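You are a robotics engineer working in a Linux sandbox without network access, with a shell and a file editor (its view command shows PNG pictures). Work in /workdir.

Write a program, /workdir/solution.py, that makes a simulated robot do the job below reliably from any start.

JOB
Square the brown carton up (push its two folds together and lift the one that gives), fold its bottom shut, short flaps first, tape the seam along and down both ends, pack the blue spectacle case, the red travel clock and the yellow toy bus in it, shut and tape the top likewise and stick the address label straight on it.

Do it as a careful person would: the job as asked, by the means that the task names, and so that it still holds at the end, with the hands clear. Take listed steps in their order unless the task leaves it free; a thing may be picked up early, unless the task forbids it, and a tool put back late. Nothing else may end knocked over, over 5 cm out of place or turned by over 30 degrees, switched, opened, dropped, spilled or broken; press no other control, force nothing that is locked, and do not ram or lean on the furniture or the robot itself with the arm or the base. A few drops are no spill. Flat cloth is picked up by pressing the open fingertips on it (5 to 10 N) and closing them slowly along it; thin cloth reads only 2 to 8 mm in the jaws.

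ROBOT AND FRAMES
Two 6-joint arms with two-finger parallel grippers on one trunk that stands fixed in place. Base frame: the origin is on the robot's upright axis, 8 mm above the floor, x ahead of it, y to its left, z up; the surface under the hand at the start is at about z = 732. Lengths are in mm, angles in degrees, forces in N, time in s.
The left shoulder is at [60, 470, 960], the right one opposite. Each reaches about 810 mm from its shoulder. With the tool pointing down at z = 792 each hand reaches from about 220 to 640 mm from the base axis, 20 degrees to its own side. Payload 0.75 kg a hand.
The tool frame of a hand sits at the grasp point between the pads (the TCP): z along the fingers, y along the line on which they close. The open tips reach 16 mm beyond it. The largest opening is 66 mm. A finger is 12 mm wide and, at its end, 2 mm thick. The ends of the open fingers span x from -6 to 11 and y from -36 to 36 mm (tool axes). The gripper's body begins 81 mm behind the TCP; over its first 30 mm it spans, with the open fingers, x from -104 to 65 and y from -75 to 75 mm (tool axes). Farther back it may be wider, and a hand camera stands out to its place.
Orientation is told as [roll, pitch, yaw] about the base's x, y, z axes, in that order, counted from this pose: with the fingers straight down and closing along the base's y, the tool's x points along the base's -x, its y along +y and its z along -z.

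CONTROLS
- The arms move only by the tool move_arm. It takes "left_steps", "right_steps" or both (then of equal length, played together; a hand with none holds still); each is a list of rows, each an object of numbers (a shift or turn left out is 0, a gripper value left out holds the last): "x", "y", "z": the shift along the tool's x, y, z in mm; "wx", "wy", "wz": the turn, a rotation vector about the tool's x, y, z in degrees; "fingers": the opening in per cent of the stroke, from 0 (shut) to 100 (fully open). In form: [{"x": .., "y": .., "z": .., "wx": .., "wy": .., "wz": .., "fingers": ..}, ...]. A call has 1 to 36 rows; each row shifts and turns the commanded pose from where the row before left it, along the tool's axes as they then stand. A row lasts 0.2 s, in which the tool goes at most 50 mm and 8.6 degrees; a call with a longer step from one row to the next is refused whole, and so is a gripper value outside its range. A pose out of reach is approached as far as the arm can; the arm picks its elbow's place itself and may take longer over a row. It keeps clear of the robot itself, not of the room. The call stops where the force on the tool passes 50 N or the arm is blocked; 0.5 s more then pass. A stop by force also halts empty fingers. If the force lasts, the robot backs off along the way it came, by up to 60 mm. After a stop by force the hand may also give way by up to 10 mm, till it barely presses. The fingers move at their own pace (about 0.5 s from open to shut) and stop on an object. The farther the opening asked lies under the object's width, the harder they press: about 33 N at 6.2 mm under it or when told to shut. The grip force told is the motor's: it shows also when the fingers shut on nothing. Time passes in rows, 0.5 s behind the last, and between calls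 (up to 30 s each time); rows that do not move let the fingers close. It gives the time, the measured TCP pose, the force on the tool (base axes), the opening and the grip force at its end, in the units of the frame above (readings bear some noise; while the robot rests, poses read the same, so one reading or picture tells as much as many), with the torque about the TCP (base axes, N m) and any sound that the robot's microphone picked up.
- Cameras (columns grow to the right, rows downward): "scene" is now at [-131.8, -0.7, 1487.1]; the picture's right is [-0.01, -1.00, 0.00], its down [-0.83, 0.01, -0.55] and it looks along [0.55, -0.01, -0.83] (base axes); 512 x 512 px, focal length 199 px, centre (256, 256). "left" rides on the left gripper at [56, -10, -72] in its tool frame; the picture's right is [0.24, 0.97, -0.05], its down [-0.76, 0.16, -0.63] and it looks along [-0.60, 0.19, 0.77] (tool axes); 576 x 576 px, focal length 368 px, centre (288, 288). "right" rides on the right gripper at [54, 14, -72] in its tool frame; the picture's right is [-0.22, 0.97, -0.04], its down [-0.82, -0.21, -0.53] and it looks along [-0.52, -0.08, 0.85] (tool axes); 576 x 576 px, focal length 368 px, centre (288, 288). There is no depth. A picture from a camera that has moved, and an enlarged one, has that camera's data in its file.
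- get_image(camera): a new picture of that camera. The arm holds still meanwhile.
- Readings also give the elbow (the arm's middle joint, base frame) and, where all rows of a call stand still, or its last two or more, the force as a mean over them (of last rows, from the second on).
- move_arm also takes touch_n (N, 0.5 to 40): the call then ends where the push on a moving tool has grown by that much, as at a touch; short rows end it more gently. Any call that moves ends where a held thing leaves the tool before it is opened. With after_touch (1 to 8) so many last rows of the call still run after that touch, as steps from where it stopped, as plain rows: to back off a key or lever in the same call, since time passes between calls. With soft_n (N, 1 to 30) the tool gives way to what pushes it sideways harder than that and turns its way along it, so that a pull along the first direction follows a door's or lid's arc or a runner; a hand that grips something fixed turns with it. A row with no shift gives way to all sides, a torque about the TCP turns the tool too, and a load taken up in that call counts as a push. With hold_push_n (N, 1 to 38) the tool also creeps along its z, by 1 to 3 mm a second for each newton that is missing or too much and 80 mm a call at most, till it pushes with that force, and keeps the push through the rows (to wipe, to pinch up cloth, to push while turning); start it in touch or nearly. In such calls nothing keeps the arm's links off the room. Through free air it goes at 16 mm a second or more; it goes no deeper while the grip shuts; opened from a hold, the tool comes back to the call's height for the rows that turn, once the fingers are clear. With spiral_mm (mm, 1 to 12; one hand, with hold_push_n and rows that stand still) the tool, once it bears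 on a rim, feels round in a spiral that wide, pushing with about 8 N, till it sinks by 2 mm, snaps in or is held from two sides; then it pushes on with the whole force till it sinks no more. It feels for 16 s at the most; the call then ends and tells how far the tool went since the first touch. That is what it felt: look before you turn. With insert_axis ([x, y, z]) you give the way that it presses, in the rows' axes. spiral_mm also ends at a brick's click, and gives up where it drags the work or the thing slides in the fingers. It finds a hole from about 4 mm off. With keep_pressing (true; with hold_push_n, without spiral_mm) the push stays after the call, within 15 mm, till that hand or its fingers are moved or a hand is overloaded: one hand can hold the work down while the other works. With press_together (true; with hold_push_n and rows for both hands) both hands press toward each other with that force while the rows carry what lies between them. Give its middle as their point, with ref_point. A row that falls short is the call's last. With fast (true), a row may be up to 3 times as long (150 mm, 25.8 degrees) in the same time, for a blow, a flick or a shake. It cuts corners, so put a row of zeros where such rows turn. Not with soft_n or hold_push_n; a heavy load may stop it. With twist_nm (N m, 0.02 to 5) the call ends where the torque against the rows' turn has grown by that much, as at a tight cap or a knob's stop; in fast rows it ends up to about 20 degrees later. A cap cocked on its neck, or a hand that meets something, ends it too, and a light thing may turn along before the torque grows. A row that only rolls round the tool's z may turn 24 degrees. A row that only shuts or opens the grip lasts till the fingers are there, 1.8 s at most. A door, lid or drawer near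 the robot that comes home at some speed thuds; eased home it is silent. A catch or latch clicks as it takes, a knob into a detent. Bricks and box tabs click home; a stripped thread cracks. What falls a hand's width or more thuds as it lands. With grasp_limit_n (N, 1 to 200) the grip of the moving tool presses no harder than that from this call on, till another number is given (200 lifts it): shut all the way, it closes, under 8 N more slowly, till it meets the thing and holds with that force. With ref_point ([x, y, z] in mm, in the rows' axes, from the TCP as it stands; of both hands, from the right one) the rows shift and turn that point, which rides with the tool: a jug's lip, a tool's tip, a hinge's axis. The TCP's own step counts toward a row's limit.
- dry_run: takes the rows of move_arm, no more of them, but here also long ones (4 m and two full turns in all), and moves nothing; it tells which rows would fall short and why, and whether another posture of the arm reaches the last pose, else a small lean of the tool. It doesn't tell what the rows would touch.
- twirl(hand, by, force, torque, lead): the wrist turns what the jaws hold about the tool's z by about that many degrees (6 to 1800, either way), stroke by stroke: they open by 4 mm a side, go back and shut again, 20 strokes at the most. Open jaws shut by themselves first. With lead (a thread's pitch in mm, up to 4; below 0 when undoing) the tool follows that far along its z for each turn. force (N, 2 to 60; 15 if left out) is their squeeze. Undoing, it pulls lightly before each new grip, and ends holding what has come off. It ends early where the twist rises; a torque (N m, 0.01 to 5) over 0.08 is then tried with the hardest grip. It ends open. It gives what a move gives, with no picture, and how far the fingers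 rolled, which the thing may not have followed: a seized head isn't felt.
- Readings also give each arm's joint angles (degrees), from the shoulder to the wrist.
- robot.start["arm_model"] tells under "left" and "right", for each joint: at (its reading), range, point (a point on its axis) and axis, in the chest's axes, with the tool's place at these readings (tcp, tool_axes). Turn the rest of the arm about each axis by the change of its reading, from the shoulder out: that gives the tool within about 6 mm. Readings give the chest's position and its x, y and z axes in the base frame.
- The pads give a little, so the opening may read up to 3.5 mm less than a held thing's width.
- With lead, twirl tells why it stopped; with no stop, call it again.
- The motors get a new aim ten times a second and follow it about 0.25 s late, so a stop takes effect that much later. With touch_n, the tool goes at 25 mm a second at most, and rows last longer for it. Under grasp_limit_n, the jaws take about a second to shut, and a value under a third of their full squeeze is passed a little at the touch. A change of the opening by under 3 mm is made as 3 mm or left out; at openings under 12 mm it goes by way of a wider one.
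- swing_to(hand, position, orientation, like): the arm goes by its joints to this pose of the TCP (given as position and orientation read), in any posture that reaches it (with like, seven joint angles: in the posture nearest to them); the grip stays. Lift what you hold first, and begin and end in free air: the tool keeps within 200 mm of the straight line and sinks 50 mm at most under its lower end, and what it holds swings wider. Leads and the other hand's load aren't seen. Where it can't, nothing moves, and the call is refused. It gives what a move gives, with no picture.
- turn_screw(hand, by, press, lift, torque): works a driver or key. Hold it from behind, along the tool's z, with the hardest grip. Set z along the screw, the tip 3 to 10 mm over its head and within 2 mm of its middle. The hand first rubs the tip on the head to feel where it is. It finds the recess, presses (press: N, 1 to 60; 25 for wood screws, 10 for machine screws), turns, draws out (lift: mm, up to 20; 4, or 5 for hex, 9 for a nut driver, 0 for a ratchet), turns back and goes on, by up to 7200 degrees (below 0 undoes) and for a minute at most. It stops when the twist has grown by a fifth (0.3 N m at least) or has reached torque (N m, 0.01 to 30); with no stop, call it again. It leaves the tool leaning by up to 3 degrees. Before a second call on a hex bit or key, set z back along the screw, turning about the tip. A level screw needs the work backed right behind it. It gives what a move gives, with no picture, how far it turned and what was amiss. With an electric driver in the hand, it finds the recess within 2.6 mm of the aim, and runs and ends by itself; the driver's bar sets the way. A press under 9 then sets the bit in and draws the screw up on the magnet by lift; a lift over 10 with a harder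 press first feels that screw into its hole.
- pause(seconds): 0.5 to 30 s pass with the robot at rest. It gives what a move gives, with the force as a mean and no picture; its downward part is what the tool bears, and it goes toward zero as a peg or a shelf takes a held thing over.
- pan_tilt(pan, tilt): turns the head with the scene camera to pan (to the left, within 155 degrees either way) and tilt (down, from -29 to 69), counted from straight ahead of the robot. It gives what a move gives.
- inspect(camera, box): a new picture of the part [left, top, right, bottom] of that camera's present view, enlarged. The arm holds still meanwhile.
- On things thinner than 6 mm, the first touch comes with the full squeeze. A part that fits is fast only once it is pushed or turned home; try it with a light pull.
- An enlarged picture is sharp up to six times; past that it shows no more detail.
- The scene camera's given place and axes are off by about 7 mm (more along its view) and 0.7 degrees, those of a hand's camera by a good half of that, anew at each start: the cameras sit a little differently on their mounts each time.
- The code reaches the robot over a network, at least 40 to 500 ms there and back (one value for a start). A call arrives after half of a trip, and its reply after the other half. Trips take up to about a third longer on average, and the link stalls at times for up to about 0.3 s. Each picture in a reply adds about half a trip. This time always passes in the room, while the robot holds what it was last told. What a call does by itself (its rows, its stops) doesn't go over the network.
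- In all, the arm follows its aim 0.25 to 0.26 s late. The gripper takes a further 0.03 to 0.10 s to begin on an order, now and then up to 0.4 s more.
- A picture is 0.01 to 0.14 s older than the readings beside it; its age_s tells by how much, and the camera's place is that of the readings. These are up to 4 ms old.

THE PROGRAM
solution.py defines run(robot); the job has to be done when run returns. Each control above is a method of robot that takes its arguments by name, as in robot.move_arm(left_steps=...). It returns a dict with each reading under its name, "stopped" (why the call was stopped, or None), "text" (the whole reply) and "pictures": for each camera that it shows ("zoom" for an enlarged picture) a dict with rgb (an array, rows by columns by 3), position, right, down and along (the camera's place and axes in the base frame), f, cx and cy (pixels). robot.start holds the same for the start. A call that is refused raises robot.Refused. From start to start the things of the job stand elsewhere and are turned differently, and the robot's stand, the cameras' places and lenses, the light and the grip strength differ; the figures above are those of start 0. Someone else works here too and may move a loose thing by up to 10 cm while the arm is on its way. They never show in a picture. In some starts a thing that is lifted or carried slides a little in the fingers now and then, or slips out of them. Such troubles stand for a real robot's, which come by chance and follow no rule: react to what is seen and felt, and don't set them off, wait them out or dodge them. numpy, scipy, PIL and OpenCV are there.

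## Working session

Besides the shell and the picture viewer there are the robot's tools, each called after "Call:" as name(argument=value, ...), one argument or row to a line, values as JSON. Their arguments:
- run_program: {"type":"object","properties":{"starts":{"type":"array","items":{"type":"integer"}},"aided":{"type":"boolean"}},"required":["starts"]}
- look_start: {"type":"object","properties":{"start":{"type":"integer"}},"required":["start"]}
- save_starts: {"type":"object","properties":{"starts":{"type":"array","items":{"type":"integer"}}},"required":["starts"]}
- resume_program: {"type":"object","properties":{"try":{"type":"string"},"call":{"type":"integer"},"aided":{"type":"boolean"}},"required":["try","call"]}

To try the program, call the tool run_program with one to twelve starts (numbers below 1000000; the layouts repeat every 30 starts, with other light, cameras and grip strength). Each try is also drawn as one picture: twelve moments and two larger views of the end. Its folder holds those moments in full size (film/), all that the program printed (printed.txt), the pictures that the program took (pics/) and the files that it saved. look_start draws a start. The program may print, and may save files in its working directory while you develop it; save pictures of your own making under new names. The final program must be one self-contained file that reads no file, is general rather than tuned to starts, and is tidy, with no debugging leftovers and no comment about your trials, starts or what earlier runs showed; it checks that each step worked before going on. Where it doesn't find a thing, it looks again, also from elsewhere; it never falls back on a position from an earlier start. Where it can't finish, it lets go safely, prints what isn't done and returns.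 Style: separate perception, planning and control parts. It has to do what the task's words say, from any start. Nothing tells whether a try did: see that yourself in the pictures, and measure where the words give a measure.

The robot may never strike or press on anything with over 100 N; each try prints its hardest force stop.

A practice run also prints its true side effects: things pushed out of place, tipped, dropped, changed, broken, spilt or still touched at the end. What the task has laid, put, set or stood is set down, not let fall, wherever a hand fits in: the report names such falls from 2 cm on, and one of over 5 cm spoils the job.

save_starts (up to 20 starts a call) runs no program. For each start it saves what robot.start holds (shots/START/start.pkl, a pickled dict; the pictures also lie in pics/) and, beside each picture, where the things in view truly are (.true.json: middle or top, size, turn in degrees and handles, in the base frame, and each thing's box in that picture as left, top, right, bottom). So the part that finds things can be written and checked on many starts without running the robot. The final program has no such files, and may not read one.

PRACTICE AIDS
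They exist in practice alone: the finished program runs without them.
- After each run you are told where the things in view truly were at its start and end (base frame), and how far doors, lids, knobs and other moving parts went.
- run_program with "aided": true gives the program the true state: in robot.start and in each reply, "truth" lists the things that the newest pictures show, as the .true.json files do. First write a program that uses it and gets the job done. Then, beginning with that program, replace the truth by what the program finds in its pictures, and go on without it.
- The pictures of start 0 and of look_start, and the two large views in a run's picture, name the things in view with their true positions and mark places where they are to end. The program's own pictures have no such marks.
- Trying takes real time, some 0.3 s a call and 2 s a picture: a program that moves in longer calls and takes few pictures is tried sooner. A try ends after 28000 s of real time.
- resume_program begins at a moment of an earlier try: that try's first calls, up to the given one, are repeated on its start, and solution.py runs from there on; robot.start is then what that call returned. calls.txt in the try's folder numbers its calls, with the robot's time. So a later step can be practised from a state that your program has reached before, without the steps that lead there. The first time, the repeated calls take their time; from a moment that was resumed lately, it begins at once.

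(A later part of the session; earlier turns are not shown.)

Call:
run_program(
  starts=[12],
  aided=true,
)

```text
start 12: the program ran to its end; ended at 96 s after 64 calls; force stops 0; side effects: none; picture: runs/049_start12/film.png
truly, at the start (base frame, mm): brown carton middle [365.0, -114.0, 743.0], turned -84.0 degrees; blue spectacle case middle [412.0, 321.0, 761.0], turned 117.0 degrees; brown carton inside top [320.0, -119.0, 815.0], turned -84.0 degrees; red travel clock middle [386.0, 110.0, 754.0], turned 55.0 degrees; yellow toy bus middle [562.0, 364.0, 762.0], turned -8.0 degrees; address label middle [594.0, 112.0, 817.0], turned -130.0 degrees; brown carton left wall middle [361.0, -79.0, 750.0], turned to 2.0 degrees (shut 90.0, open 0.0); brown carton left bottom flap middle [279.0, -88.0, 750.0], turned to 0.0 degrees (shut 90.0, open 0.0); brown carton front bottom flap middle [279.0, -124.0, 743.0], turned to 0.0 degrees (shut 90.0, open 0.0); brown carton left top flap middle [443.0, -70.0, 750.0], turned to 0.0 degrees (shut 90.0, open 0.0); brown carton front top flap middle [450.0, -104.0, 743.0], turned to 0.0 degrees (shut 90.0, open 0.0); brown carton back wall middle [380.0, -253.0, 752.0], turned to 178.0 degrees (shut 90.0, open 0.0); brown carton back bottom flap middle [295.0, -263.0, 752.0], turned to 0.0 degrees (shut 90.0, open 0.0); brown carton back top flap middle [466.0, -243.0, 752.0], turned to 0.0 degrees (shut 90.0, open 0.0); label feeder middle [614.0, 96.0, 779.0], turned -130.0 degrees; red tape gun middle [479.0, -459.0, 770.0], turned 8.0 degrees
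truly, at the end (base frame, mm): brown carton middle [365.0, -114.0, 743.0], turned -84.0 degrees; blue spectacle case middle [412.0, 321.0, 761.0], turned 117.0 degrees; brown carton inside top [320.0, -119.0, 815.0], turned -84.0 degrees; red travel clock middle [386.0, 110.0, 754.0], turned 55.0 degrees; yellow toy bus middle [562.0, 364.0, 762.0], turned -8.0 degrees; address label middle [594.0, 112.0, 817.0], turned -130.0 degrees; red tape gun middle [479.0, -459.0, 770.0], turned 8.0 degrees
truly, parts that move: brown carton left wall turns from 90 (shut) to 0 (open) degrees: 2 at the start, 2 to 2 on the way, 2 at the end; brown carton left bottom flap turns from 90 (shut) to 0 (open) degrees: 0 at the start, 0 to 0 on the way, 0 at the end; brown carton front bottom flap turns from 90 (shut) to 0 (open) degrees: 0 at the start, 0 to 0 on the way, 0 at the end; brown carton left top flap turns from 90 (shut) to 0 (open) degrees: 0 at the start, 0 to 0 on the way, 0 at the end; brown carton front top flap turns from 90 (shut) to 0 (open) degrees: 0 at the start, 0 to 0 on the way, 0 at the end; brown carton back wall turns from 90 (shut) to 0 (open) degrees: 178 at the start, 178 to 178 on the way, 178 at the end; brown carton back bottom flap turns from 90 (shut) to 0 (open) degrees: 0 at the start, 0 to 0 on the way, 0 at the end; brown carton back top flap turns from 90 (shut) to 0 (open) degrees: 0 at the start, 0 to 0 on the way, 0 at the end
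FAILED square_up #64 Trouble('no room')
```

```bash
cd /workdir; cut -c1-220 runs/049_start12/log.txt | grep -v touch_table
```

```text
#6 t=6 view genexpr<survey  [365.0, -114.0, 743.0] -84.0 0
#7 t=6 view genexpr<survey  [365.0, -114.0, 743.0] -84.0 0
#8 t=6 view genexpr<survey  [365.0, -114.0, 743.0] -84.0 0
#37 settle R [280,-582,786] sf[0,2,1] F[0,0,0] w0
#38 settle R [279,-579,785] sf[1,-1,2] F[0,-2,0] w0
#39 settle R [276,-579,785] sf[4,-1,2] F[0,-1,-1] w0
#47 settle L [330,261,785] sf[0,-1,0] F[0,0,0] w0
#54 settle L [313,50,783] sf[2,0,2] F[0,0,2] w0
#55 settle L [313,51,783] sf[2,-1,3] F[-1,2,-1] w0
#56 settle L [315,51,784] sf[0,-1,1] F[-1,2,0] w0
#61 t=91 view genexpr<survey  [365.0, -114.0, 743.0] -84.0 0
#62 t=91 view genexpr<survey  [365.0, -114.0, 743.0] -84.0 0
#63 t=91 view genexpr<survey  [365.0, -114.0, 743.0] -84.0 0
== get_ready done #63 t=91
#64 t=91 view look_at_carton<_look2  [365.0, -114.0, 743.0] -84.0 0
  carton q=0.36 len=3749 [360, -117, 743] yaw -83.5 corner 2.0 [0, 0, 0, 0]
grips None
Traceback (most recent call last):
  File "solution.py", line 1546, in run
    try: (getattr(job,name) if hasattr(job,name) else lambda: globals()[name](job))()
         ~~~~~~~~~~~~~~~~~~~~~~~~~~~~~~~~~~~~~~~~~~~~~~~~~~~~~~~~~~~~~~~~~~~~~~~~~~^^
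  File "solution.py", line 1436, in square_up
    raise Trouble('no room')
<run_path>.Trouble: no room
```

```bash
cd /workdir && cut -c1-220 runs/049_start12/log.txt | sed -n 4,31p; cat > dev/cp.py <<'E'
import sys; sys.path.insert(0,'/workdir/dev')
import lib
from lib import *
class _U(pickle.Unpickler):
    def persistent_load(s,k): return None if k=='robot' else getattr(lib,k)
def load_job(run,name):
    n,d=_U(open(glob.glob(f'/workdir/runs/{run}/cp_{name}.pkl')[0],'rb')).load(); j=Job.__new__(Job); j.__dict__.update(d); return j
E
python3 - <<'E'
import sys; sys.path.insert(0,'/workdir/dev')
from cp import *
j=load_job('049*','get_ready'); c=j.scene.carton; print(j.rig.calibration.errors,j.rig.calibration._tip_heights(j.rig.calibration.errors))
for side,opts in FOLD_GRIPS.items():
    r=Room(side,j.scene.boxes())
    for g in opts:
        q=r.arm.inverse(g.pose(c,12)); print(g,f0(q),f0(r.gaps(q)))
E
```

```text
#28 touch_table R [329,35,770] sf[1,0,0] F[-1,1,2] w0
#29 touch_table R [329,35,764] sf[1,0,0] F[0,1,0] w0
#30 touch_table R [329,35,758] sf[1,0,0] F[-1,-1,1] w0
#31 touch_table R [330,35,753] sf[0,0,-1] F[1,1,1] w0
#32 touch_table R [330,35,746] sf[0,0,0] F[0,0,0] w0
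#33 touch_table R [329,35,743] sf[1,0,-3] F[-1,-4,9] w0
#34 touch_table R [329,35,743] sf[1,0,-9] F[-6,-11,14] w0
#35 touch_table R [330,37,788] sf[0,-2,-5] F[0,0,-1] w0
#37 settle R [280,-582,786] sf[0,2,1] F[0,0,0] w0
#38 settle R [279,-579,785] sf[1,-1,2] F[0,-2,0] w0
#39 settle R [276,-579,785] sf[4,-1,2] F[0,-1,-1] w0
#40 touch_table R [280,-579,757] sf[0,-1,-3] F[1,0,0] w0
#41 touch_table R [280,-579,750] sf[0,-1,-2] F[0,1,0] w0
#42 touch_table R [279,-578,744] sf[1,-2,-1] F[0,0,0] w0
#43 touch_table R [280,-579,742] sf[0,-1,-5] F[-7,1,21] w0
#44 touch_table R [280,-580,788] sf[0,0,0] F[0,0,-1] w0
#47 settle L [330,261,785] sf[0,-1,0] F[0,0,0] w0
#48 touch_table L [330,260,754] sf[0,0,-1] F[1,0,1] w0
#49 touch_table L [330,261,747] sf[0,-1,0] F[0,-1,0] w0
#50 touch_table L [330,261,741] sf[0,-1,0] F[1,0,1] w0
#51 touch_table L [330,261,741] sf[0,-1,-6] F[-4,4,21] w0
#52 touch_table L [327,263,786] sf[3,-3,0] F[0,0,-2] w0
#54 settle L [313,50,783] sf[2,0,2] F[0,0,2] w0
#55 settle L [313,51,783] sf[2,-1,3] F[-1,2,-1] w0
#56 settle L [315,51,784] sf[0,-1,1] F[-1,2,0] w0
#57 touch_table L [316,47,758] sf[-1,3,-5] F[0,0,1] w0
#58 touch_table L [317,47,752] sf[-2,3,-5] F[1,-1,1] w0
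#59 touch_table L [318,47,790] sf[-3,3,-5] F[1,-1,-2] w0Traceback (most recent call last):
  File "<stdin>", line 3, in <module>
  File "/workdir/dev/cp.py", line 7, in load_job
    n,d=_U(open(glob.glob(f'/workdir/runs/{run}/cp_{name}.pkl')[0],'rb')).load(); j=Job.__new__(Job); j.__dict__.update(d); return j
        ~~~~~~~~~~~~~~~~~~~~~~~~~~~~~~~~~~~~~~~~~~~~~~~~~~~~~~~~~~~~~~~~~~~~~~^^
AttributeError: 'Rig' object has no attribute '_view2'. Did you mean: 'view'?
```

```bash
cd /workdir
python3 - <<'E'
import sys; sys.path.insert(0,'dev')
from sub import *
sub('m_',"self.q_aim, self.moving, self.trim, self.push = self.q_read, np.zeros(6), np.zeros(6), NO_PUSH","self.q_aim, self.moving, self.push = self.q_read, np.zeros(6), NO_PUSH")
sub('m_'," + self.trim)",")")
sub('n_',"            arm.trim = np.zeros(6)\n","")
between('n_',"    def settle(","    def shift(","")
between('n_',"        above = 12 if","                self.rig.calibration.touches.append","""        first = 8 if self.rig.calibration.touches else 28
        self.travel(side, plan[0].shifted(45 * UP), 0)
        for height in range(first, -40, -4):
            before = arm.tip[2]
            self.rig.move(step=12, **{side: plan[0].shifted(height * UP)})
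            if before - arm.tip[2] < 1.5 and arm.shortfall[2] < -3.5:
""")
sub('z_',"Rig.raw_view,Rig.view,Rig.move=","_view2.__name__='view'\nRig.raw_view,Rig.view,Rig.move=")
between('i_',"def plan_opening(",None,'''def outline(carton):
    return np.vstack([edge_points(solid, 40) for solid in carton.solids()])


def plan_opening(carton, boxes):
    """How each hand takes its fold of the lying carton."""
    shapes = [carton._replace(corner=corner) for corner in (carton.corner, 35, HALF_OPEN)]
    grips, slack = {}, 1.0
    for side, options in FOLD_GRIPS.items():
        room = Room(side, boxes)
        choice = best_of(options, lambda grip: room.slack([grip.pose(carton, 10), *map(grip.pose, shapes)]))
        if not choice:
            return choice
        grips[side], slack = choice.option, min(slack, choice.slack)
    return Choice(grips, min(slack, Blocks([ROBOT_PLATE]).gaps(outline(shapes[1])).min() / 20 - 0.4))


def plan_lift_by_flap(carton, boxes):
    """Poses in which the right hand nears and pinches the lying carton's upper flap."""
    def option(turn, tilt, roll):
        axes = tool_axes(carton.base.yaw + 90, 90 - tilt, roll) @ rot_y(turn)
        grasp = tip_pose(carton.rim.at(WIDTH / 2 * carton.across + (0, 8, 26)), axes)
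        return [grasp.shifted(carton.tube.R @ (0, 0, 60)), grasp]

    return Room('right', boxes, 50).choose(option(*values) for values in
                                           around(either_way(30, 15), (25, 35), (-90, 90)))


def plan_bending_place(scene, carton, right, boxes):
    """The carton moved to where there is room to bend it past square and to pick it up."""
    rooms = {side: Room(side, boxes) for side in SIDES}

    def slack(moved):
        shapes = [moved._replace(corner=corner) for corner in (HALF_OPEN, PAST_SQUARE, OVERBENT)]
        yield scene.edge_distance(moved.middle) / 50 - 1.2
        yield rooms['left'].slack([BACKSTOP.pose(moved)])
        yield rooms['right'].slack([right.pose(shape) for shape in shapes])
        yield rooms['left'].blocks.gaps(np.vstack([outline(shape) for shape in shapes])).min() / 12
        yield plan_lift_by_flap(shapes[1], boxes).slack

    return best_of((carton._replace(base=carton.base @ upright(x, y, 0, turn)) for x, y, turn in
                    around((0, 30, 60, -30, 90), either_way(40, 20), either_way(12, 12))), least(slack))


def plan_flat_place(scene, boxes):
    """The shift that brings the flat carton to where it can be opened."""
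    carton, blocks, points = scene.carton, Blocks(boxes), edge_points(scene.carton.box.corners())
    needed = np.minimum(blocks.gaps(points) - 2, 12)

    def slack(shift):
        moved = carton._replace(base=carton.base.shifted(shift))
        yield scene.edge_distance(moved.base.at([(0, 0, 0), (LENGTH + WIDTH, 0, 0)])).min() / 40 - 1.5
        yield all((blocks.gaps(points + share * shift) >= needed).all() for share in (1, 0.75, 0.5, 0.25))
        opening = plan_opening(moved, boxes)
        yield opening.slack
        yield plan_bending_place(scene, moved, opening.option['right'], boxes).slack

    stay = Choice(np.zeros(3), least(slack)(np.zeros(3)))
    return stay if stay.slack > 0.4 else best_of(sorted(area(np.zeros(3), 160, 300, 20), key=norm), least(slack))


def plan_drag(side, spot, shift, boxes):
    """The first and the last pose of a hand that slides something along under its fingertips."""
    facing = heading(spot + shift / 2 - Kinematics(side).shoulder)
    return Room(side, boxes).choose([tip_pose(point, tool_axes(facing, lean)) for point in (spot, spot + shift)]
                                    for lean in (0, 10, -10, 20, 30, 40, 50))


def grasps(thing, tilts, cants):
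    """Tool poses, in a thing's own frame, that take it across its width."""
    turns = (0, 180, 90, 270) if thing.kind is CLOCK else (0, 180)
    height = {CASE: 9.0, BUS: 17.0, CLOCK: 6.0}[thing.kind]
    for tilt, cant in around(tilts, cants):
        for turn in turns:
            axes = rot_z(turn) @ rot_x(cant) @ tool_axes(0, tilt)
            lowest = max(height, 3 + 35 * abs(sin(cant)) + 5 * abs(sin(tilt)))
            yield tip_pose(lowest * UP + 9 * axes[:, 2] * (1, 1, 0), axes)


def plan_aside(scene, thing):
    """A grasp for the left hand, and a free place for the thing well away from the work."""
    boxes = scene.boxes(but=[thing.kind]) + [scene.carton.box]
    room = Room('left', boxes + [scene.top(12)])
    grasp = best_of(grasps(thing, either_way(40, 10), either_way(10, 10)), lambda g: room.slack([thing.pose @ g], 6))
    if not grasp:
        return grasp

    def slack(place):
        points = edge_points(thing._replace(pose=place).box.corners())
        yield scene.edge_distance(points).min() / 30 - 0.5
        yield Blocks(boxes).gaps(points).min() / 25 - 0.8
        yield room.slack([place @ grasp.option])

    places = sorted(scene.places((380, 300), 200, 25), key=lambda place: norm(place[:2] - (360, 330)))
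    place = best_of((upright(*place, thing.pose.yaw + turn) for place in places for turn in either_way(60, 30)),
                    least(slack))
    return Choice((grasp.option, place.option), min(grasp.slack, place.slack))


''')
between('h_',"def best_of(","class Room:",'''class Choice(namedtuple('Choice', 'option slack')):
    """An option with its slack: 1 or more is ample, at 0 or less it will not do and the choice is false."""

    def __bool__(self):
        return bool(self.slack > 0)


def best_of(options, slack):
    """The first option with ample slack, else the one with the most."""
    best = Choice(None, 0.0)
    for option in options:
        best = max(best, Choice(option, slack(option)), key=lambda choice: choice.slack)
        if best.slack >= 1:
            break
    return best


def least(slacks):
    """Make one slack of those that a generator yields, ending at the first that will not do."""
    def slack(option):
        lowest = 1.0
        for value in slacks(option):
            lowest = min(lowest, float(value))
            if lowest <= 0:
                break
        return lowest
    return slack


''')
sub('n_',"plan[0].shifted","plan.option[0].shifted",0)
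between('p_',"    def drag(self","    def press_folds(",'''    def make_room(self):
        """Slide the flat carton to where both hands can open it, with what is in the way put aside."""
        for _ in range(7):
            carton = self.find_carton(self.scene.carton, shear=0)
            shift, in_the_way = with_fewest_moved(self.scene, lambda boxes: plan_flat_place(self.scene, boxes))
            log('room', f0(shift), [k.name for k in in_the_way])
            if in_the_way:
                self.put_aside(in_the_way[0])
            elif norm(shift) > 0:
                self.drag('right', carton.base.at((LENGTH / 2, 0, 9)), shift, WIDEST, self.scene.boxes())
                self.scene.carton = carton._replace(base=carton.base.shifted(shift))
            else:
                return
        raise Trouble('the flat carton does not come to where it can be opened')

''')
sub('p_',"""        carton = self.find_carton(self.scene.carton, shear=0)
        grips = plan_opening(carton, self.scene.boxes())
        log('grips', grips)
        if not grips:
            raise Trouble('no room')
""","""        carton = self.scene.carton
        grips = plan_opening(carton, self.scene.boxes()).option
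        log('grips', grips)
""")
sub('p_',"""        self.rig.move(step=10, left=Goal(grips['left'].pose(carton, 10), None, -3 * UP), right=grips['right'].pose(carton, 10))
        self.settle('right', within=0.6)
""","""        self.rig.move(step=6, left=Goal(grips['left'].pose(carton, 8), None, -3 * UP), right=grips['right'].pose(carton, 8))
""")
sub('p_',"grips['right'], self.scene.boxes())","grips['right'], self.scene.boxes()).option")
sub('i_',"def plan_touch(",'''def with_fewest_moved(scene, plan):
    """What plan(boxes) chooses, and the items that have to be out of the way for it."""
    freest = plan(scene.boxes(but=ITEMS))
    if not freest:
        raise Trouble('there is no room to work on the table')
    for count in range(len(ITEMS)):
        for moved in itertools.combinations(ITEMS, count):
            choice = plan(scene.boxes(but=moved))
            if choice.slack >= min(freest.slack, 0.4):
                return choice.option, moved
    return freest.option, ITEMS


def plan_touch(''')
sub('n_',"    def show_fingers(",'''    def drag(self, side, spot, shift, width, boxes):
        """Slide something over the table by pressing the fingertips on a spot of it."""
        plan = plan_drag(side, spot, shift, boxes)
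        if not plan:
            raise Trouble(f'something lies out of the {side} hand\\'s reach')
        start, end = plan.option
        self.travel(side, start.shifted(30 * UP), width)
        pull = 3 * unit(shift) - 6 * UP
        self.rig.move(step=10, **{side: [start, Goal(start, None, -6 * UP), Goal(end, None, pull), end,
                                         end.shifted(20 * UP)]})
        self.shift({side: 70 * UP})

    def holds(self, side, thing):
        return abs(self.arms[side].width - thing.size[1] + 3) < 9

    def pick_up(self, thing, grasp):
        """Take an item in the left hand; False if it has been moved meanwhile or is not caught."""
        pose = thing.pose @ grasp
        self.travel('left', pose.shifted(60 * UP), WIDEST)
        seen = self.find(thing.kind)
        moved, turned = seen.pose.gap(thing.pose)
        if moved > 12 or turned > 12 or self.arms['left'].pose.gap(pose)[0] > 90:
            return False
        pose = seen.pose @ grasp
        self.rig.move(step=8, left=[pose.shifted(40 * UP), pose])
        if self.arms['left'].shortfall[2] > -6:
            self.rig.grip('left', 0)
        self.rig.move(step=12, left=Goal(pose.shifted(50 * UP), None, ITEM_WEIGHT))
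        return self.holds('left', seen) and self.arms['left'].width < WIDEST - 2

    def put_aside(self, kind):
        """Bring an item to a free place on the left, within easy reach."""
        for _ in range(6):
            thing = self.find(kind)
            plan = plan_aside(self.scene, thing)
            if not plan:
                shift = 70 * unit((self.arms['left'].shoulder - thing.middle) * (1, 1, 0))
                self.drag('left', thing.pose.at(thing.size * UP), shift, 0, self.scene.boxes(but=[kind]))
                self.scene.things[kind] = thing._replace(pose=thing.pose.shifted(shift))
            elif self.pick_up(thing, plan.option[0]):
                grasp, place = plan.option
                pose, load = place @ grasp, [grasp.local(edge_points(box_corners(*thing.box[1:])))]
                self.travel('left', pose.shifted(30 * UP), push=ITEM_WEIGHT, load=load, but=[kind])
                if self.holds('left', thing):
                    self.rig.move(step=6, left=pose.shifted(-UP))
                    self.rig.grip('left', WIDEST)
                    self.shift({'left': 60 * UP}, step=12)
                    self.scene.things[kind] = thing._replace(pose=place)
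                    self.find(kind)
                    return
        raise Trouble(f'the {kind.name} cannot be picked up')

    def show_fingers(''')
sub('n_',"class Worker:","ITEM_WEIGHT = 0.8 * UP\n\n\nclass Worker:")
sub('g_',"""        if thing:
            self.things[kind] = thing
        return thing
""","""        if thing:
            alike = {CLOCK: 90, CASE: 180, BUS: 180}.get(kind, 360)
            yaw = old.pose.yaw + wrap(thing.pose.yaw - old.pose.yaw, alike)
            self.things[kind] = thing = thing._replace(pose=upright(*thing.pose.p, yaw))
        return thing
""")
s=open('dev/sim.py').read()
s=s.replace("lib.log=print if V else (lambda *a:None);","SAID=[]\nlib.log=print if V else (lambda *a:SAID.append(' '.join(map(str,a))) if a[0] in os.environ.get('SAY','').split() else None);")
s=s.replace("job=make(st); t=","SAID.clear(); job=make(st); t=").replace("{out} '+","{\" \".join(SAID)} {out} '+")
open('dev/sim.py','w').write(s)
E
export OMP_NUM_THREADS=1 OPENBLAS_NUM_THREADS=1; SAY=room python3 dev/sim.py make_room,square_up all | sed 's/room \[0, 0, 0\] \[\]//; s/room //g'
```

```text
0 7s sim52 [373, -110, -81] [-20, 20, 0] []   HIT left bracket square_up>travel
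1 4s sim45 [347, -182, -58] [0, 40, 0] []   
2 7s sim48 [407, -95, -78] [-20, 40, 0] []   HIT left rail square_up>travel
3 2s sim45 [362, -180, -88] [0, 80, 0] ['toy bus'] TROUBLE the toy bus cannot be picked up @make_room>put_aside 
4 0s sim0 [508, 44, -138]  TROUBLE there is no to work on the table @make_room>with_fewest_moved 
5 5s sim44 [358, -99, -89] [-20, 100, 0] ['toy bus'] TROUBLE the toy bus cannot be picked up @make_room>put_aside 
6 2s sim48 [396, 64, -77] [-40, 60, 0] []   
7 2s sim44 [437, -31, -83] [-40, 80, 0] ['toy bus'] TROUBLE the toy bus cannot be picked up @make_room>put_aside 
8 1s sim36 [399, -105, -79]   
9 4s sim45 [321, -185, -81] [40, 100, 0] ['toy bus'] TROUBLE the toy bus cannot be picked up @make_room>put_aside 
10 3s sim43 [436, -71, -109] [0, 20, 0] ['toy bus'] TROUBLE the toy bus cannot be picked up @make_room>put_aside 
11 2s sim43 [331, -234, -103] [60, 240, 0] ['spectacle case', 'toy bus'] TROUBLE the spectacle case cannot be picked up @make_room>put_aside 
12 2s sim48 [360, -49, -84] [0, 20, 0] []   
13 1s sim45 [401, -138, -104] [0, 40, 0] ['toy bus'] TROUBLE the toy bus cannot be picked up @make_room>put_aside 
14 3s sim46 [392, -61, -89] [-20, -20, 0] []   HIT left rail square_up>travel
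15 0s sim0 [313, -322, -111]  TROUBLE there is no to work on the table @make_room>with_fewest_moved 
16 2s sim54 [410, -79, -96] [-80, -20, 0] []   HIT left bracket square_up>travel; HIT left feeder square_up
17 1s sim44 [409, 14, -99] [0, 0, 0] ['spectacle case'] TROUBLE the spectacle case cannot be picked up @make_room>put_aside 
18 0s sim0 [406, -126, -96]  TROUBLE there is no to work on the table @make_room>with_fewest_moved 
19 5s sim44 [427, -8, -78] [-80, 20, 0] ['toy bus'] TROUBLE the toy bus cannot be picked up @make_room>put_aside 
20 2s sim45 [431, -74, -72] [-20, 140, 0] ['spectacle case'] TROUBLE the spectacle case cannot be picked up @make_room>put_aside 
21 2s sim44 [377, -111, -102] [0, 0, 0] ['toy bus'] TROUBLE the toy bus cannot be picked up @make_room>put_aside 
22 1s sim43 [457, 67, -98] [-100, 20, 0] ['toy bus'] TROUBLE the toy bus cannot be picked up @make_room>put_aside 
23 0s sim0 [522, -55, -124]  TROUBLE there is no to work on the table @make_room>with_fewest_moved 
24 0s sim0 [515, -111, -122]  TROUBLE there is no to work on the table @make_room>with_fewest_moved 
25 5s sim52 [326, -139, -89] [40, 0, 0] []   HIT left bracket square_up>travel
26 0s sim0 [249, -23, -81]  TROUBLE there is no to work on the table @make_room>with_fewest_moved 
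27 1s sim44 [380, -76, -86] [-20, 80, 0] ['toy bus'] TROUBLE the toy bus cannot be picked up @make_room>put_aside 
28 4s sim48 [405, -49, -84] [-40, 20, 0] []   
29 1s sim49 [374, -52, -91] [-120, 0, 0] []   
```

```bash
cd /workdir && echo "job.holds=lambda *a:True" > dev/stubs.py && cat > dev/plot.py <<'E'
from lib import *
def plot(sc,extra=(),label='',k=2.6,hands=()):
    im=np.full((int(750/k),int(1250/k),3),255,np.uint8); px=lambda P:np.round(np.stack([(500-P[...,1])/k,(830-P[...,0])/k],-1)).astype(np.int32)
    def hull(P,c): cv2.polylines(im,[cv2.convexHull(px(P))],True,c,1,cv2.LINE_AA)
    hull(sc.things[TABLE].solids()[0],(150,150,150))
    for b in sc.fixtures(): hull(b.corners(),(0,0,0))
    for kk,c in ((GUN,(255,0,0)),(CASE,(0,0,255)),(BUS,(200,160,0)),(CLOCK,(255,0,0)),(LABEL,(0,150,150))):
        if kk in sc.things:
            for s in sc.things[kk].solids(): hull(s,c)
    hull(sc.carton.box.corners(),(150,80,0))
    for e in extra: hull(e,(0,170,0))
    for h in SIDES: cv2.circle(im,tuple(px(Kinematics(h).shoulder)),int(590/k),(200,200,255),1)
    cv2.putText(im,label,(3,16),0,0.55,(0,0,0),1); return im
E
cat > /tmp/a.py <<'E'
import sys; sys.path.insert(0,'/workdir/dev')
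from sim import *
from plot import plot
import builtins
ims=[]
for s in (4,15,18,23,24,26):
    j=make(s); ims.append(plot(j.scene,label=str(s)))
montage(ims,3)
E
python3 /tmp/a.py
```

```text
(no output)
```

View /workdir/tmp/m.png

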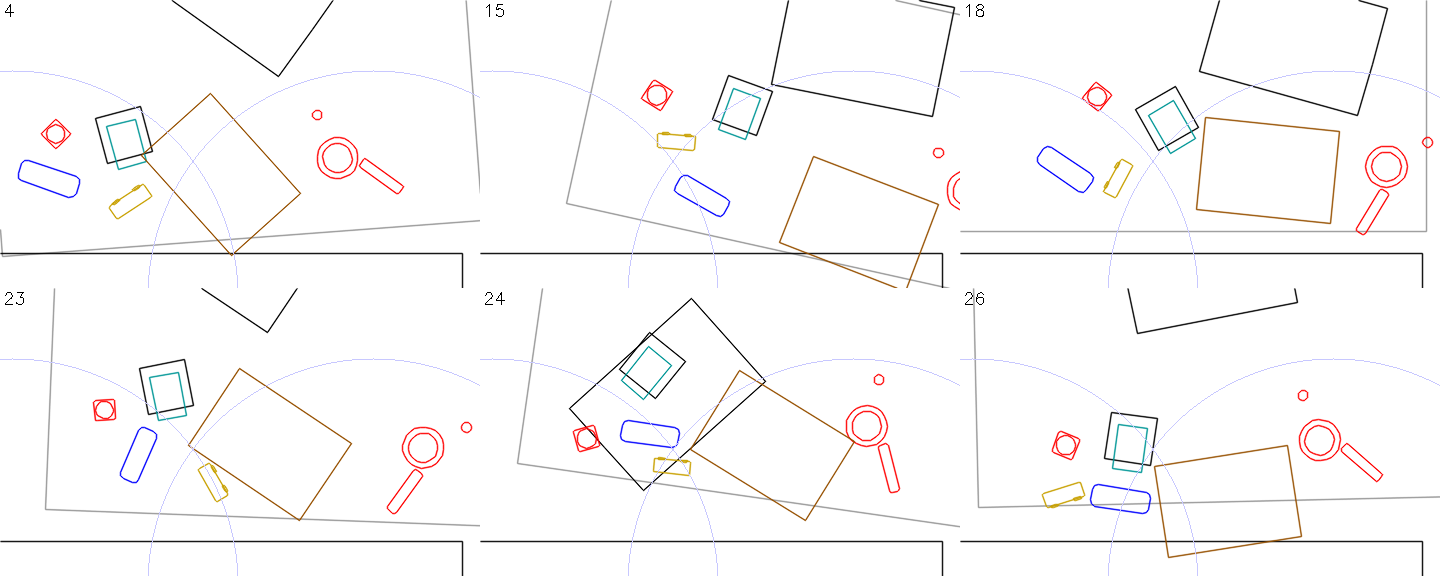

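```bash
cd /workdir && python3 - <<'E'
import sys,pickle; sys.path.insert(0,'dev')
from sub import *
DB=pickle.load(open('dev/db.pkl','rb')); DB[24]['LEAFLET']=(790,-250,-5,1,1); t=DB[26]['TABLE']; DB[26]['TABLE']=(490,)+t[1:]; pickle.dump(DB,open('dev/db.pkl','wb'))
print([(s,round(d['LEAFLET'][0]),round(d['LEAFLET'][1]),round(d['TABLE'][0])-350) for s,d in DB.items()])
between('i_',"def plan_flat_place(","def grasps(",'''def plan_flat_place(scene, boxes):
    """The flat carton where it can be opened, as near as may be to where it lies."""
    carton, blocks = scene.carton, Blocks(boxes)
    points = dragged_at(carton).local(edge_points(carton.box.corners()))
    needed = np.minimum(blocks.gaps(dragged_at(carton).at(points)) - 3, 12)

    def slack(moved):
        yield scene.edge_distance(moved.base.at([(0, 0, 0), (LENGTH + WIDTH, 0, 0)])).min() / 40 - 1.5
        yield all((blocks.gaps(dragged_at(carton).toward(dragged_at(moved), share).at(points)) >= needed).all()
                  for share in (1, 0.75, 0.5, 0.25))
        opening = plan_opening(moved, boxes)
        yield opening.slack
        yield plan_bending_place(scene, moved, opening.option['right'], boxes).slack

    stay = Choice(carton, least(slack)(carton))
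    options = [carton._replace(base=upright(x, y, scene.table, yaw))
               for x, y, yaw in grid(range(300, 460, 20), range(-180, 140, 20), range(-110, -45, 10))]
    options.sort(key=lambda moved: np.dot(dragged_at(carton).gap(dragged_at(moved)), (1, 3)))
    return stay if stay.slack > 0.4 else best_of(options, least(slack))


def dragged_at(carton):
    return carton.base @ upright(LENGTH / 2, 0, 9, 0)


def plan_drag(side, start, end, boxes):
    """The first and the last pose of a hand that slides something from frame to frame under its fingertips."""
    facing = heading((start.p + end.p) / 2 - Kinematics(side).shoulder) - start.toward(end, 0.5).yaw
    return Room(side, boxes).choose([tip_pose(spot.p, tool_axes(spot.yaw + facing, lean)) for spot in (start, end)]
                                    for lean in (0, 10, -10, 20, 30, 40, 50))


''')
between('n_',"    def drag(self","        if not plan:",'''    def drag(self, side, start, end, width, boxes):
        """Slide something over the table by pressing the fingertips on a spot of it."""
        plan = plan_drag(side, start, end, boxes)
''')
sub('n_',"pull = 3 * unit(shift) - 6 * UP","pull = 3 * (end.p - start.p) / max(start.gap(end)[0], 10) - 6 * UP")
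sub('n_',"self.rig.move(step=10, **{side: [start,","self.rig.move(step=10, turn=3, **{side: [start,")
sub('n_',"""                self.drag('left', thing.pose.at(thing.size * UP), shift, 0,""","""                top = thing.pose.shifted(thing.size * UP)
                self.drag('left', top, top.shifted(shift), 0,""")
between('p_',"            shift, in_the_way =","            else:",'''            place, in_the_way = with_fewest_moved(self.scene, lambda boxes: plan_flat_place(self.scene, boxes))
            log('room', f0([*(dragged_at(place).p - dragged_at(carton).p)[:2], place.base.yaw - carton.base.yaw]), *[k.name.split()[1] for k in in_the_way])
            if in_the_way:
                self.put_aside(in_the_way[0])
            elif place is not carton:
                self.drag('right', dragged_at(carton), dragged_at(place), WIDEST, self.scene.boxes())
                self.scene.carton = place
''')
sub('p_',"""        for side, grip in grips.items():
            self.travel(side, grip.pose(carton, 12, 30), WIDEST)
""","""        self.travel_both({side: grip.pose(carton, 12, 30) for side, grip in grips.items()}, WIDEST)
""")
sub('n_','''        arm = self.arms[side]
        for _ in range(3):
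            path =''','''        arm = self.arms[side]
        if self.gap_to_other(side, pose) < 5:
            self.park(OTHER[side])
        for _ in range(3):
            path =''')
sub('n_',"    def shift(self",'''    def travel_both(self, poses, width):
        for side in sorted(SIDES, key=lambda side: -self.gap_to_other(side, poses[side])):
            self.travel(side, poses[side], width)

    def shift(self''')
sub('n_',"    def travel(self",'''    def gap_to_other(self, side, pose):
        return Room(side, self.arms[OTHER[side]].boxes()).gaps(self.arms[side].inverse(pose)).min()

    def travel(self''')
sub('n_',"""        other = self.arms[OTHER[side]]
        boxes = self.scene.boxes(but) + [self.scene.top()] + hand_boxes(other.pose) + other.links(other.q)
""","""        boxes = self.scene.boxes(but) + [self.scene.top()] + self.arms[OTHER[side]].boxes()
""")
sub('n_',"""            for side in sorted(SIDES, key=lambda s: SIDES[s] * (self.arms[s].pose.p - poses[s].p)[1]):
                self.travel(side, poses[side], WIDEST)
""","""            self.travel_both(poses, WIDEST)
""")
sub('m_',"    def command_for(","    def boxes(self):\n        return hand_boxes(self.pose) + self.links(self.q)\n\n    def command_for(")
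sub('g_',"        return [board, self.feeder, ROBOT_PLATE]","        label = Box(self.feeder.pose, vec(-58, -38, FEEDER_HEIGHT - 8), vec(0, 38, FEEDER_HEIGHT))\n        return [board, self.feeder, label, ROBOT_PLATE]")
sub('g_',"""        return self.fixtures() + [self.things[kind].box for kind in (GUN, *ITEMS)
                                  if kind in self.things and kind not in but]""","""        loose = [self.things[kind] for kind in (GUN, *ITEMS) if kind in self.things and kind not in but]
        return self.fixtures() + [box for thing in loose for box in thing.boxes()]""")
sub('e_',"    @property\n    def middle(self):","""    def boxes(self):
        if self.kind is not GUN:
            return [self.box]
        return [Box(self.pose, solid.min(0) * (1, 1, 0), solid.max(0)) for solid in GUN.solids[1:] + [GUN_FRAME]]

    @property
    def middle(self):""")
sub('e_',"GUN = Kind(","GUN_FRAME = box_corners((120, -45, 0), (300, 10, 58))\nGUN = Kind(")
s=open('dev/sim.py').read().replace("leaflet feeder plate","leaflet feeder label plate"); open('dev/sim.py','w').write(s)
E
export OMP_NUM_THREADS=1 OPENBLAS_NUM_THREADS=1; SAY=room python3 dev/sim.py make_room,square_up all | sed 's/room \[0, 0, 0\]  //; s/room \[/[/g'
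```

```text
[(0, 824, -10, 254), (1, 638, -337, 154), (2, 843, -23, 310), (3, 628, -426, 208), (4, 779, -66, 211), (5, 621, -314, 236), (6, 820, 2, 309), (7, 827, -98, 293), (8, 751, -302, 274), (9, 607, -489, 183), (10, 741, -370, 234), (11, 691, -449, 182), (12, 862, -101, 242), (13, 669, -326, 257), (14, 786, -141, 274), (15, 597, -472, 158), (16, 804, -27, 283), (17, 843, -84, 228), (18, 614, -335, 231), (19, 751, -28, 255), (20, 828, -126, 335), (21, 508, -489, 237), (22, 684, -146, 183), (23, 858, -34, 232), (24, 790, -250, 283), (25, 608, -334, 236), (26, 780, -163, 140), (27, 598, -315, 275), (28, 786, -197, 303), (29, 778, -120, 247)]
0 12s sim47 [360, -110, -90] [-32, 19, 3] 
1 15s sim47 [300, -180, -90] [-34, 46, -32] 
2 1s sim45 [405, -90, -80] [1, 20, -2] 
3 6s sim46 [352, -176, -60] [7, 34, 28] 
4 85s sim93 [508, 44, -138] [-92, 23, 58] bus [-92, 23, 58] bus [-92, 23, 58] bus [-92, 23, 58] bus [-92, 23, 58] bus [-92, 23, 58] bus [-92, 23, 58] bus TROUBLE the flat carton does not come to where it can be opened @make_room 
5 39s sim46 [360, -160, -78] [-20, -1, -1] 
6 1s sim35 [390, 24, -77] 
7 0s sim34 [437, -31, -83] 
8 1s sim36 [399, -105, -79] 
9 5s sim45 [300, -170, -90] [-17, 44, -9] 
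10 32s sim50 [359, -123, -38] [5, -10, 59] 
11 38s sim84 [330, -168, -82] [48, 97, 33] bus [48, 97, 33] 
12 1s sim46 [360, -60, -90] [-5, 9, -6] 
13 37s sim47 [336, -176, -80] [2, 57, 24] 
14 1s sim36 [373, -50, -89] 
15 7s sim66 [340, -120, -90] [65, 195, 21] case [65, 195, 21] 
16 8s sim50 [393, -82, -82] [-39, -31, 38] 
17 3s sim48 [340, -110, -90] [-53, -35, 9] 
18 7s sim46 [325, -170, -80] [-57, -13, 16] 
19 3s sim48 [375, -102, -80] [-111, -12, -2] 
20 1s sim58 [431, -74, -84] [0, 0, 0] case 
21 22s sim71 [320, -190, -78] [-35, -11, 12] bus [-35, -11, 12] [0, 20, 0] 
22 2s sim49 [360, -20, -90] [-102, -28, 8] 
23 14s sim67 [395, -70, -100] [-82, -1, 24] bus [-82, -1, 24] 
24 4s sim50 [380, -146, -48] [-7, 9, 62] 
25 53s sim48 [350, -148, -82] [54, -58, 31] 
26 0s sim0 [249, -23, -81]  TROUBLE there is no room to work on the table @make_room>with_fewest_moved 
27 21s sim64 [360, -40, -80] [-9, 38, 6] bus [-9, 38, 6] 
28 5s sim47 [411, -83, -80] [-42, -5, 16] 
29 5s sim48 [390, -56, -80] [-115, -6, 11] 
```

```bash
cd /workdir && python3 build.py get_ready,make_room,square_up
```

```text
(no output)
```

Call:
run_program(
  starts=[8,16,23],
  aided=true,
)

```text
start 8: the program ran to its end; ended at 21 s after 29 calls; force stops 0; side effects: none; picture: runs/050_start8/film.png
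truly, at the start (base frame, mm): blue spectacle case middle [570.0, 256.0, 751.0], turned 130.0 degrees; brown carton inside top [393.0, -150.0, 807.0], turned -91.0 degrees; red travel clock middle [433.0, 32.0, 746.0], turned 152.0 degrees; yellow toy bus middle [473.0, 128.0, 752.0], turned 114.0 degrees; address label middle [580.0, 30.0, 808.0], turned -97.0 degrees; brown carton left bottom flap middle [356.0, -114.0, 741.0], turned to 0.0 degrees (shut 90.0, open 0.0); brown carton front bottom flap middle [351.0, -149.0, 735.0], turned to 0.0 degrees (shut 90.0, open 0.0); brown carton left wall middle [438.0, -116.0, 741.0], turned to 2.0 degrees (shut 90.0, open 0.0); brown carton back bottom flap middle [348.0, -289.0, 744.0], turned to 0.0 degrees (shut 90.0, open 0.0); brown carton back wall middle [434.0, -291.0, 744.0], turned to 178.0 degrees (shut 90.0, open 0.0); brown carton left top flap middle [520.0, -118.0, 741.0], turned to 0.0 degrees (shut 90.0, open 0.0); brown carton front top flap middle [523.0, -153.0, 735.0], turned to 0.0 degrees (shut 90.0, open 0.0); brown carton back top flap middle [520.0, -293.0, 744.0], turned to 0.0 degrees (shut 90.0, open 0.0); label feeder middle [606.0, 27.0, 771.0], turned -97.0 degrees
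truly, at the end (base frame, mm): blue spectacle case middle [570.0, 256.0, 751.0], turned 130.0 degrees; brown carton inside top [393.0, -150.0, 807.0], turned -91.0 degrees; red travel clock middle [433.0, 32.0, 746.0], turned 152.0 degrees; yellow toy bus middle [473.0, 128.0, 752.0], turned 114.0 degrees; address label middle [580.0, 30.0, 808.0], turned -97.0 degrees; red tape gun middle [474.0, -637.0, 762.0], turned -48.0 degrees
truly, parts that move: brown carton left bottom flap turns from 90 (shut) to 0 (open) degrees: 0 at the start, 0 to 0 on the way, 0 at the end; brown carton front bottom flap turns from 90 (shut) to 0 (open) degrees: 0 at the start, 0 to 0 on the way, 0 at the end; brown carton left wall turns from 90 (shut) to 0 (open) degrees: 2 at the start, 2 to 2 on the way, 2 at the end; brown carton back bottom flap turns from 90 (shut) to 0 (open) degrees: 0 at the start, 0 to 0 on the way, 0 at the end; brown carton back wall turns from 90 (shut) to 0 (open) degrees: 178 at the start, 178 to 178 on the way, 178 at the end; brown carton left top flap turns from 90 (shut) to 0 (open) degrees: 0 at the start, 0 to 0 on the way, 0 at the end; brown carton front top flap turns from 90 (shut) to 0 (open) degrees: 0 at the start, 0 to 0 on the way, 0 at the end; brown carton back top flap turns from 90 (shut) to 0 (open) degrees: 0 at the start, 0 to 0 on the way, 0 at the end
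FAILED get_ready #29 Trouble('the address label is nowhere to be seen')

start 16: the program ran to its end; ended at 231 s after 87 calls; force stops 0; side effects: none; picture: runs/050_start16/film.png
truly, at the start (base frame, mm): blue spectacle case middle [420.0, 277.0, 755.0], turned 136.0 degrees; brown carton inside top [452.0, -94.0, 809.0], turned -108.0 degrees; red travel clock middle [675.0, 154.0, 748.0], turned -87.0 degrees; yellow toy bus middle [395.0, 106.0, 757.0], turned 22.0 degrees; address label middle [541.0, 84.0, 811.0], turned -94.0 degrees; brown carton back bottom flap middle [368.0, -213.0, 746.0], turned to 0.0 degrees (shut 90.0, open 0.0); brown carton front bottom flap middle [413.0, -80.0, 737.0], turned to 0.0 degrees (shut 90.0, open 0.0); brown carton left bottom flap middle [428.0, -48.0, 744.0], turned to 0.0 degrees (shut 90.0, open 0.0); brown carton back wall middle [450.0, -240.0, 746.0], turned to 178.0 degrees (shut 90.0, open 0.0); brown carton left wall middle [506.0, -74.0, 744.0], turned to 2.0 degrees (shut 90.0, open 0.0); label feeder middle [567.0, 82.0, 773.0], turned -94.0 degrees; brown carton back top flap middle [532.0, -268.0, 746.0], turned to 0.0 degrees (shut 90.0, open 0.0); brown carton front top flap middle [577.0, -135.0, 737.0], turned to 0.0 degrees (shut 90.0, open 0.0); brown carton left top flap middle [584.0, -101.0, 744.0], turned to 0.0 degrees (shut 90.0, open 0.0)
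truly, at the end (base frame, mm): brown carton middle [476.0, -130.0, 737.0], turned -105.0 degrees; blue spectacle case middle [420.0, 277.0, 755.0], turned 136.0 degrees; brown carton inside top [433.0, -119.0, 809.0], turned -105.0 degrees; red travel clock middle [675.0, 154.0, 748.0], turned -87.0 degrees; yellow toy bus middle [395.0, 106.0, 757.0], turned 22.0 degrees; address label middle [541.0, 84.0, 811.0], turned -94.0 degrees; brown carton left wall middle [485.0, -96.0, 744.0], turned to 2.0 degrees (shut 90.0, open 0.0); brown carton front bottom flap middle [393.0, -108.0, 737.0], turned to 0.0 degrees (shut 90.0, open 0.0); brown carton left bottom flap middle [406.0, -75.0, 744.0], turned to 0.0 degrees (shut 90.0, open 0.0); brown carton left top flap middle [565.0, -118.0, 744.0], turned to 0.0 degrees (shut 90.0, open 0.0); brown carton front top flap middle [560.0, -153.0, 737.0], turned to 0.0 degrees (shut 90.0, open 0.0); brown carton back wall middle [440.0, -265.0, 746.0], turned to 178.0 degrees (shut 90.0, open 0.0); brown carton back bottom flap middle [357.0, -243.0, 746.0], turned to 0.0 degrees (shut 90.0, open 0.0); brown carton back top flap middle [523.0, -288.0, 746.0], turned to 0.0 degrees (shut 90.0, open 0.0); brown carton right bottom flap middle [351.0, -278.0, 740.0], turned to -0.0 degrees (shut 90.0, open 0.0); label feeder middle [567.0, 82.0, 773.0], turned -94.0 degrees
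truly, parts that move: brown carton back bottom flap turns from 90 (shut) to 0 (open) degrees: 0 at the start, 0 to 0 on the way, 0 at the end; brown carton front bottom flap turns from 90 (shut) to 0 (open) degrees: 0 at the start, 0 to 0 on the way, 0 at the end; brown carton left bottom flap turns from 90 (shut) to 0 (open) degrees: 0 at the start, 0 to 0 on the way, 0 at the end; brown carton back wall turns from 90 (shut) to 0 (open) degrees: 178 at the start, 178 to 178 on the way, 178 at the end; brown carton left wall turns from 90 (shut) to 0 (open) degrees: 2 at the start, 2 to 2 on the way, 2 at the end; brown carton back top flap turns from 90 (shut) to 0 (open) degrees: 0 at the start, 0 to 0 on the way, 0 at the end; brown carton front top flap turns from 90 (shut) to 0 (open) degrees: 0 at the start, 0 to 0 on the way, 0 at the end; brown carton left top flap turns from 90 (shut) to 0 (open) degrees: 0 at the start, 0 to 0 on the way, 0 at the end
FAILED make_room #87 Trouble('the flat carton does not come to where it can be opened')

start 23: the program ran to its end; ended at 185 s after 95 calls; force stops 0; side effects: none; picture: runs/050_start23/film.png
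truly, at the start (base frame, mm): blue spectacle case middle [397.0, 141.0, 762.0], turned 157.0 degrees; brown carton inside top [426.0, -117.0, 818.0], turned -124.0 degrees; red travel clock middle [514.0, 229.0, 757.0], turned -85.0 degrees; yellow toy bus middle [326.0, -53.0, 764.0], turned 30.0 degrees; address label middle [549.0, 64.0, 819.0], turned -79.0 degrees; brown carton front bottom flap middle [391.0, -93.0, 746.0], turned to 0.0 degrees (shut 90.0, open 0.0); brown carton back bottom flap middle [312.0, -208.0, 755.0], turned to 0.0 degrees (shut 90.0, open 0.0); brown carton left bottom flap middle [414.0, -66.0, 752.0], turned to 0.0 degrees (shut 90.0, open 0.0); brown carton back wall middle [383.0, -257.0, 755.0], turned to 178.0 degrees (shut 90.0, open 0.0); brown carton left wall middle [482.0, -113.0, 752.0], turned to 2.0 degrees (shut 90.0, open 0.0); brown carton front top flap middle [534.0, -191.0, 746.0], turned to 0.0 degrees (shut 90.0, open 0.0); brown carton back top flap middle [454.0, -306.0, 755.0], turned to 0.0 degrees (shut 90.0, open 0.0); brown carton left top flap middle [550.0, -160.0, 752.0], turned to 0.0 degrees (shut 90.0, open 0.0); label feeder middle [575.0, 69.0, 782.0], turned -79.0 degrees; parcel leaflet middle [709.0, -425.0, 877.0], turned -85.0 degrees
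truly, at the end (base frame, mm): brown carton middle [374.0, -165.0, 746.0], turned -94.0 degrees; blue spectacle case middle [397.0, 141.0, 762.0], turned 157.0 degrees; red travel clock middle [514.0, 229.0, 757.0], turned -85.0 degrees; yellow toy bus middle [379.0, 325.0, 764.0], turned 5.0 degrees; address label middle [549.0, 64.0, 819.0], turned -79.0 degrees; brown carton back wall middle [373.0, -185.0, 888.0], turned to 98.5 degrees (shut 90.0, open 0.0); brown carton right wall middle [366.0, -281.0, 817.0], turned to 81.5 degrees (shut 90.0, open 0.0); brown carton back top flap middle [459.0, -191.0, 888.0], turned to 0.0 degrees (shut 90.0, open 0.0); brown carton back bottom flap middle [287.0, -179.0, 888.0], turned to 0.0 degrees (shut 90.0, open 0.0); brown carton right top flap middle [448.0, -287.0, 817.0], turned to -0.0 degrees (shut 90.0, open 0.0); brown carton right bottom flap middle [284.0, -275.0, 817.0], turned to -0.0 degrees (shut 90.0, open 0.0); brown carton left wall middle [381.0, -68.0, 817.0], turned to 81.5 degrees (shut 90.0, open 0.0); brown carton left top flap middle [463.0, -74.0, 817.0], turned to 0.0 degrees (shut 90.0, open 0.0); brown carton left bottom flap middle [299.0, -62.0, 817.0], turned to 0.0 degrees (shut 90.0, open 0.0); label feeder middle [575.0, 69.0, 782.0], turned -79.0 degrees; brown carton front bottom flap middle [288.0, -158.0, 746.0], turned to 0.1 degrees (shut 90.0, open 0.0)
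truly, parts that move: brown carton front bottom flap turns from 90 (shut) to 0 (open) degrees: 0 at the start, 0 to 0.1 on the way, 0.1 at the end; brown carton back bottom flap turns from 90 (shut) to 0 (open) degrees: 0 at the start, 0 to 0 on the way, 0 at the end; brown carton left bottom flap turns from 90 (shut) to 0 (open) degrees: 0 at the start, 0 to 0 on the way, 0 at the end; brown carton back wall turns from 90 (shut) to 0 (open) degrees: 178 at the start, 45 to 178 on the way, 98.5 at the end; brown carton left wall turns from 90 (shut) to 0 (open) degrees: 2 at the start, 2 to 135 on the way, 81.5 at the end; brown carton front top flap turns from 90 (shut) to 0 (open) degrees: 0 at the start, 0 to 0 on the way, 0 at the end; brown carton back top flap turns from 90 (shut) to 0 (open) degrees: 0 at the start, 0 to 0 on the way, 0 at the end; brown carton left top flap turns from 90 (shut) to 0 (open) degrees: 0 at the start, 0 to 0 on the way, 0 at the end
gave at 16 True
corner 82.25 bw=98 lw=82 rw=82 [374.0, -165.0, 746.0] -94.0 0
```

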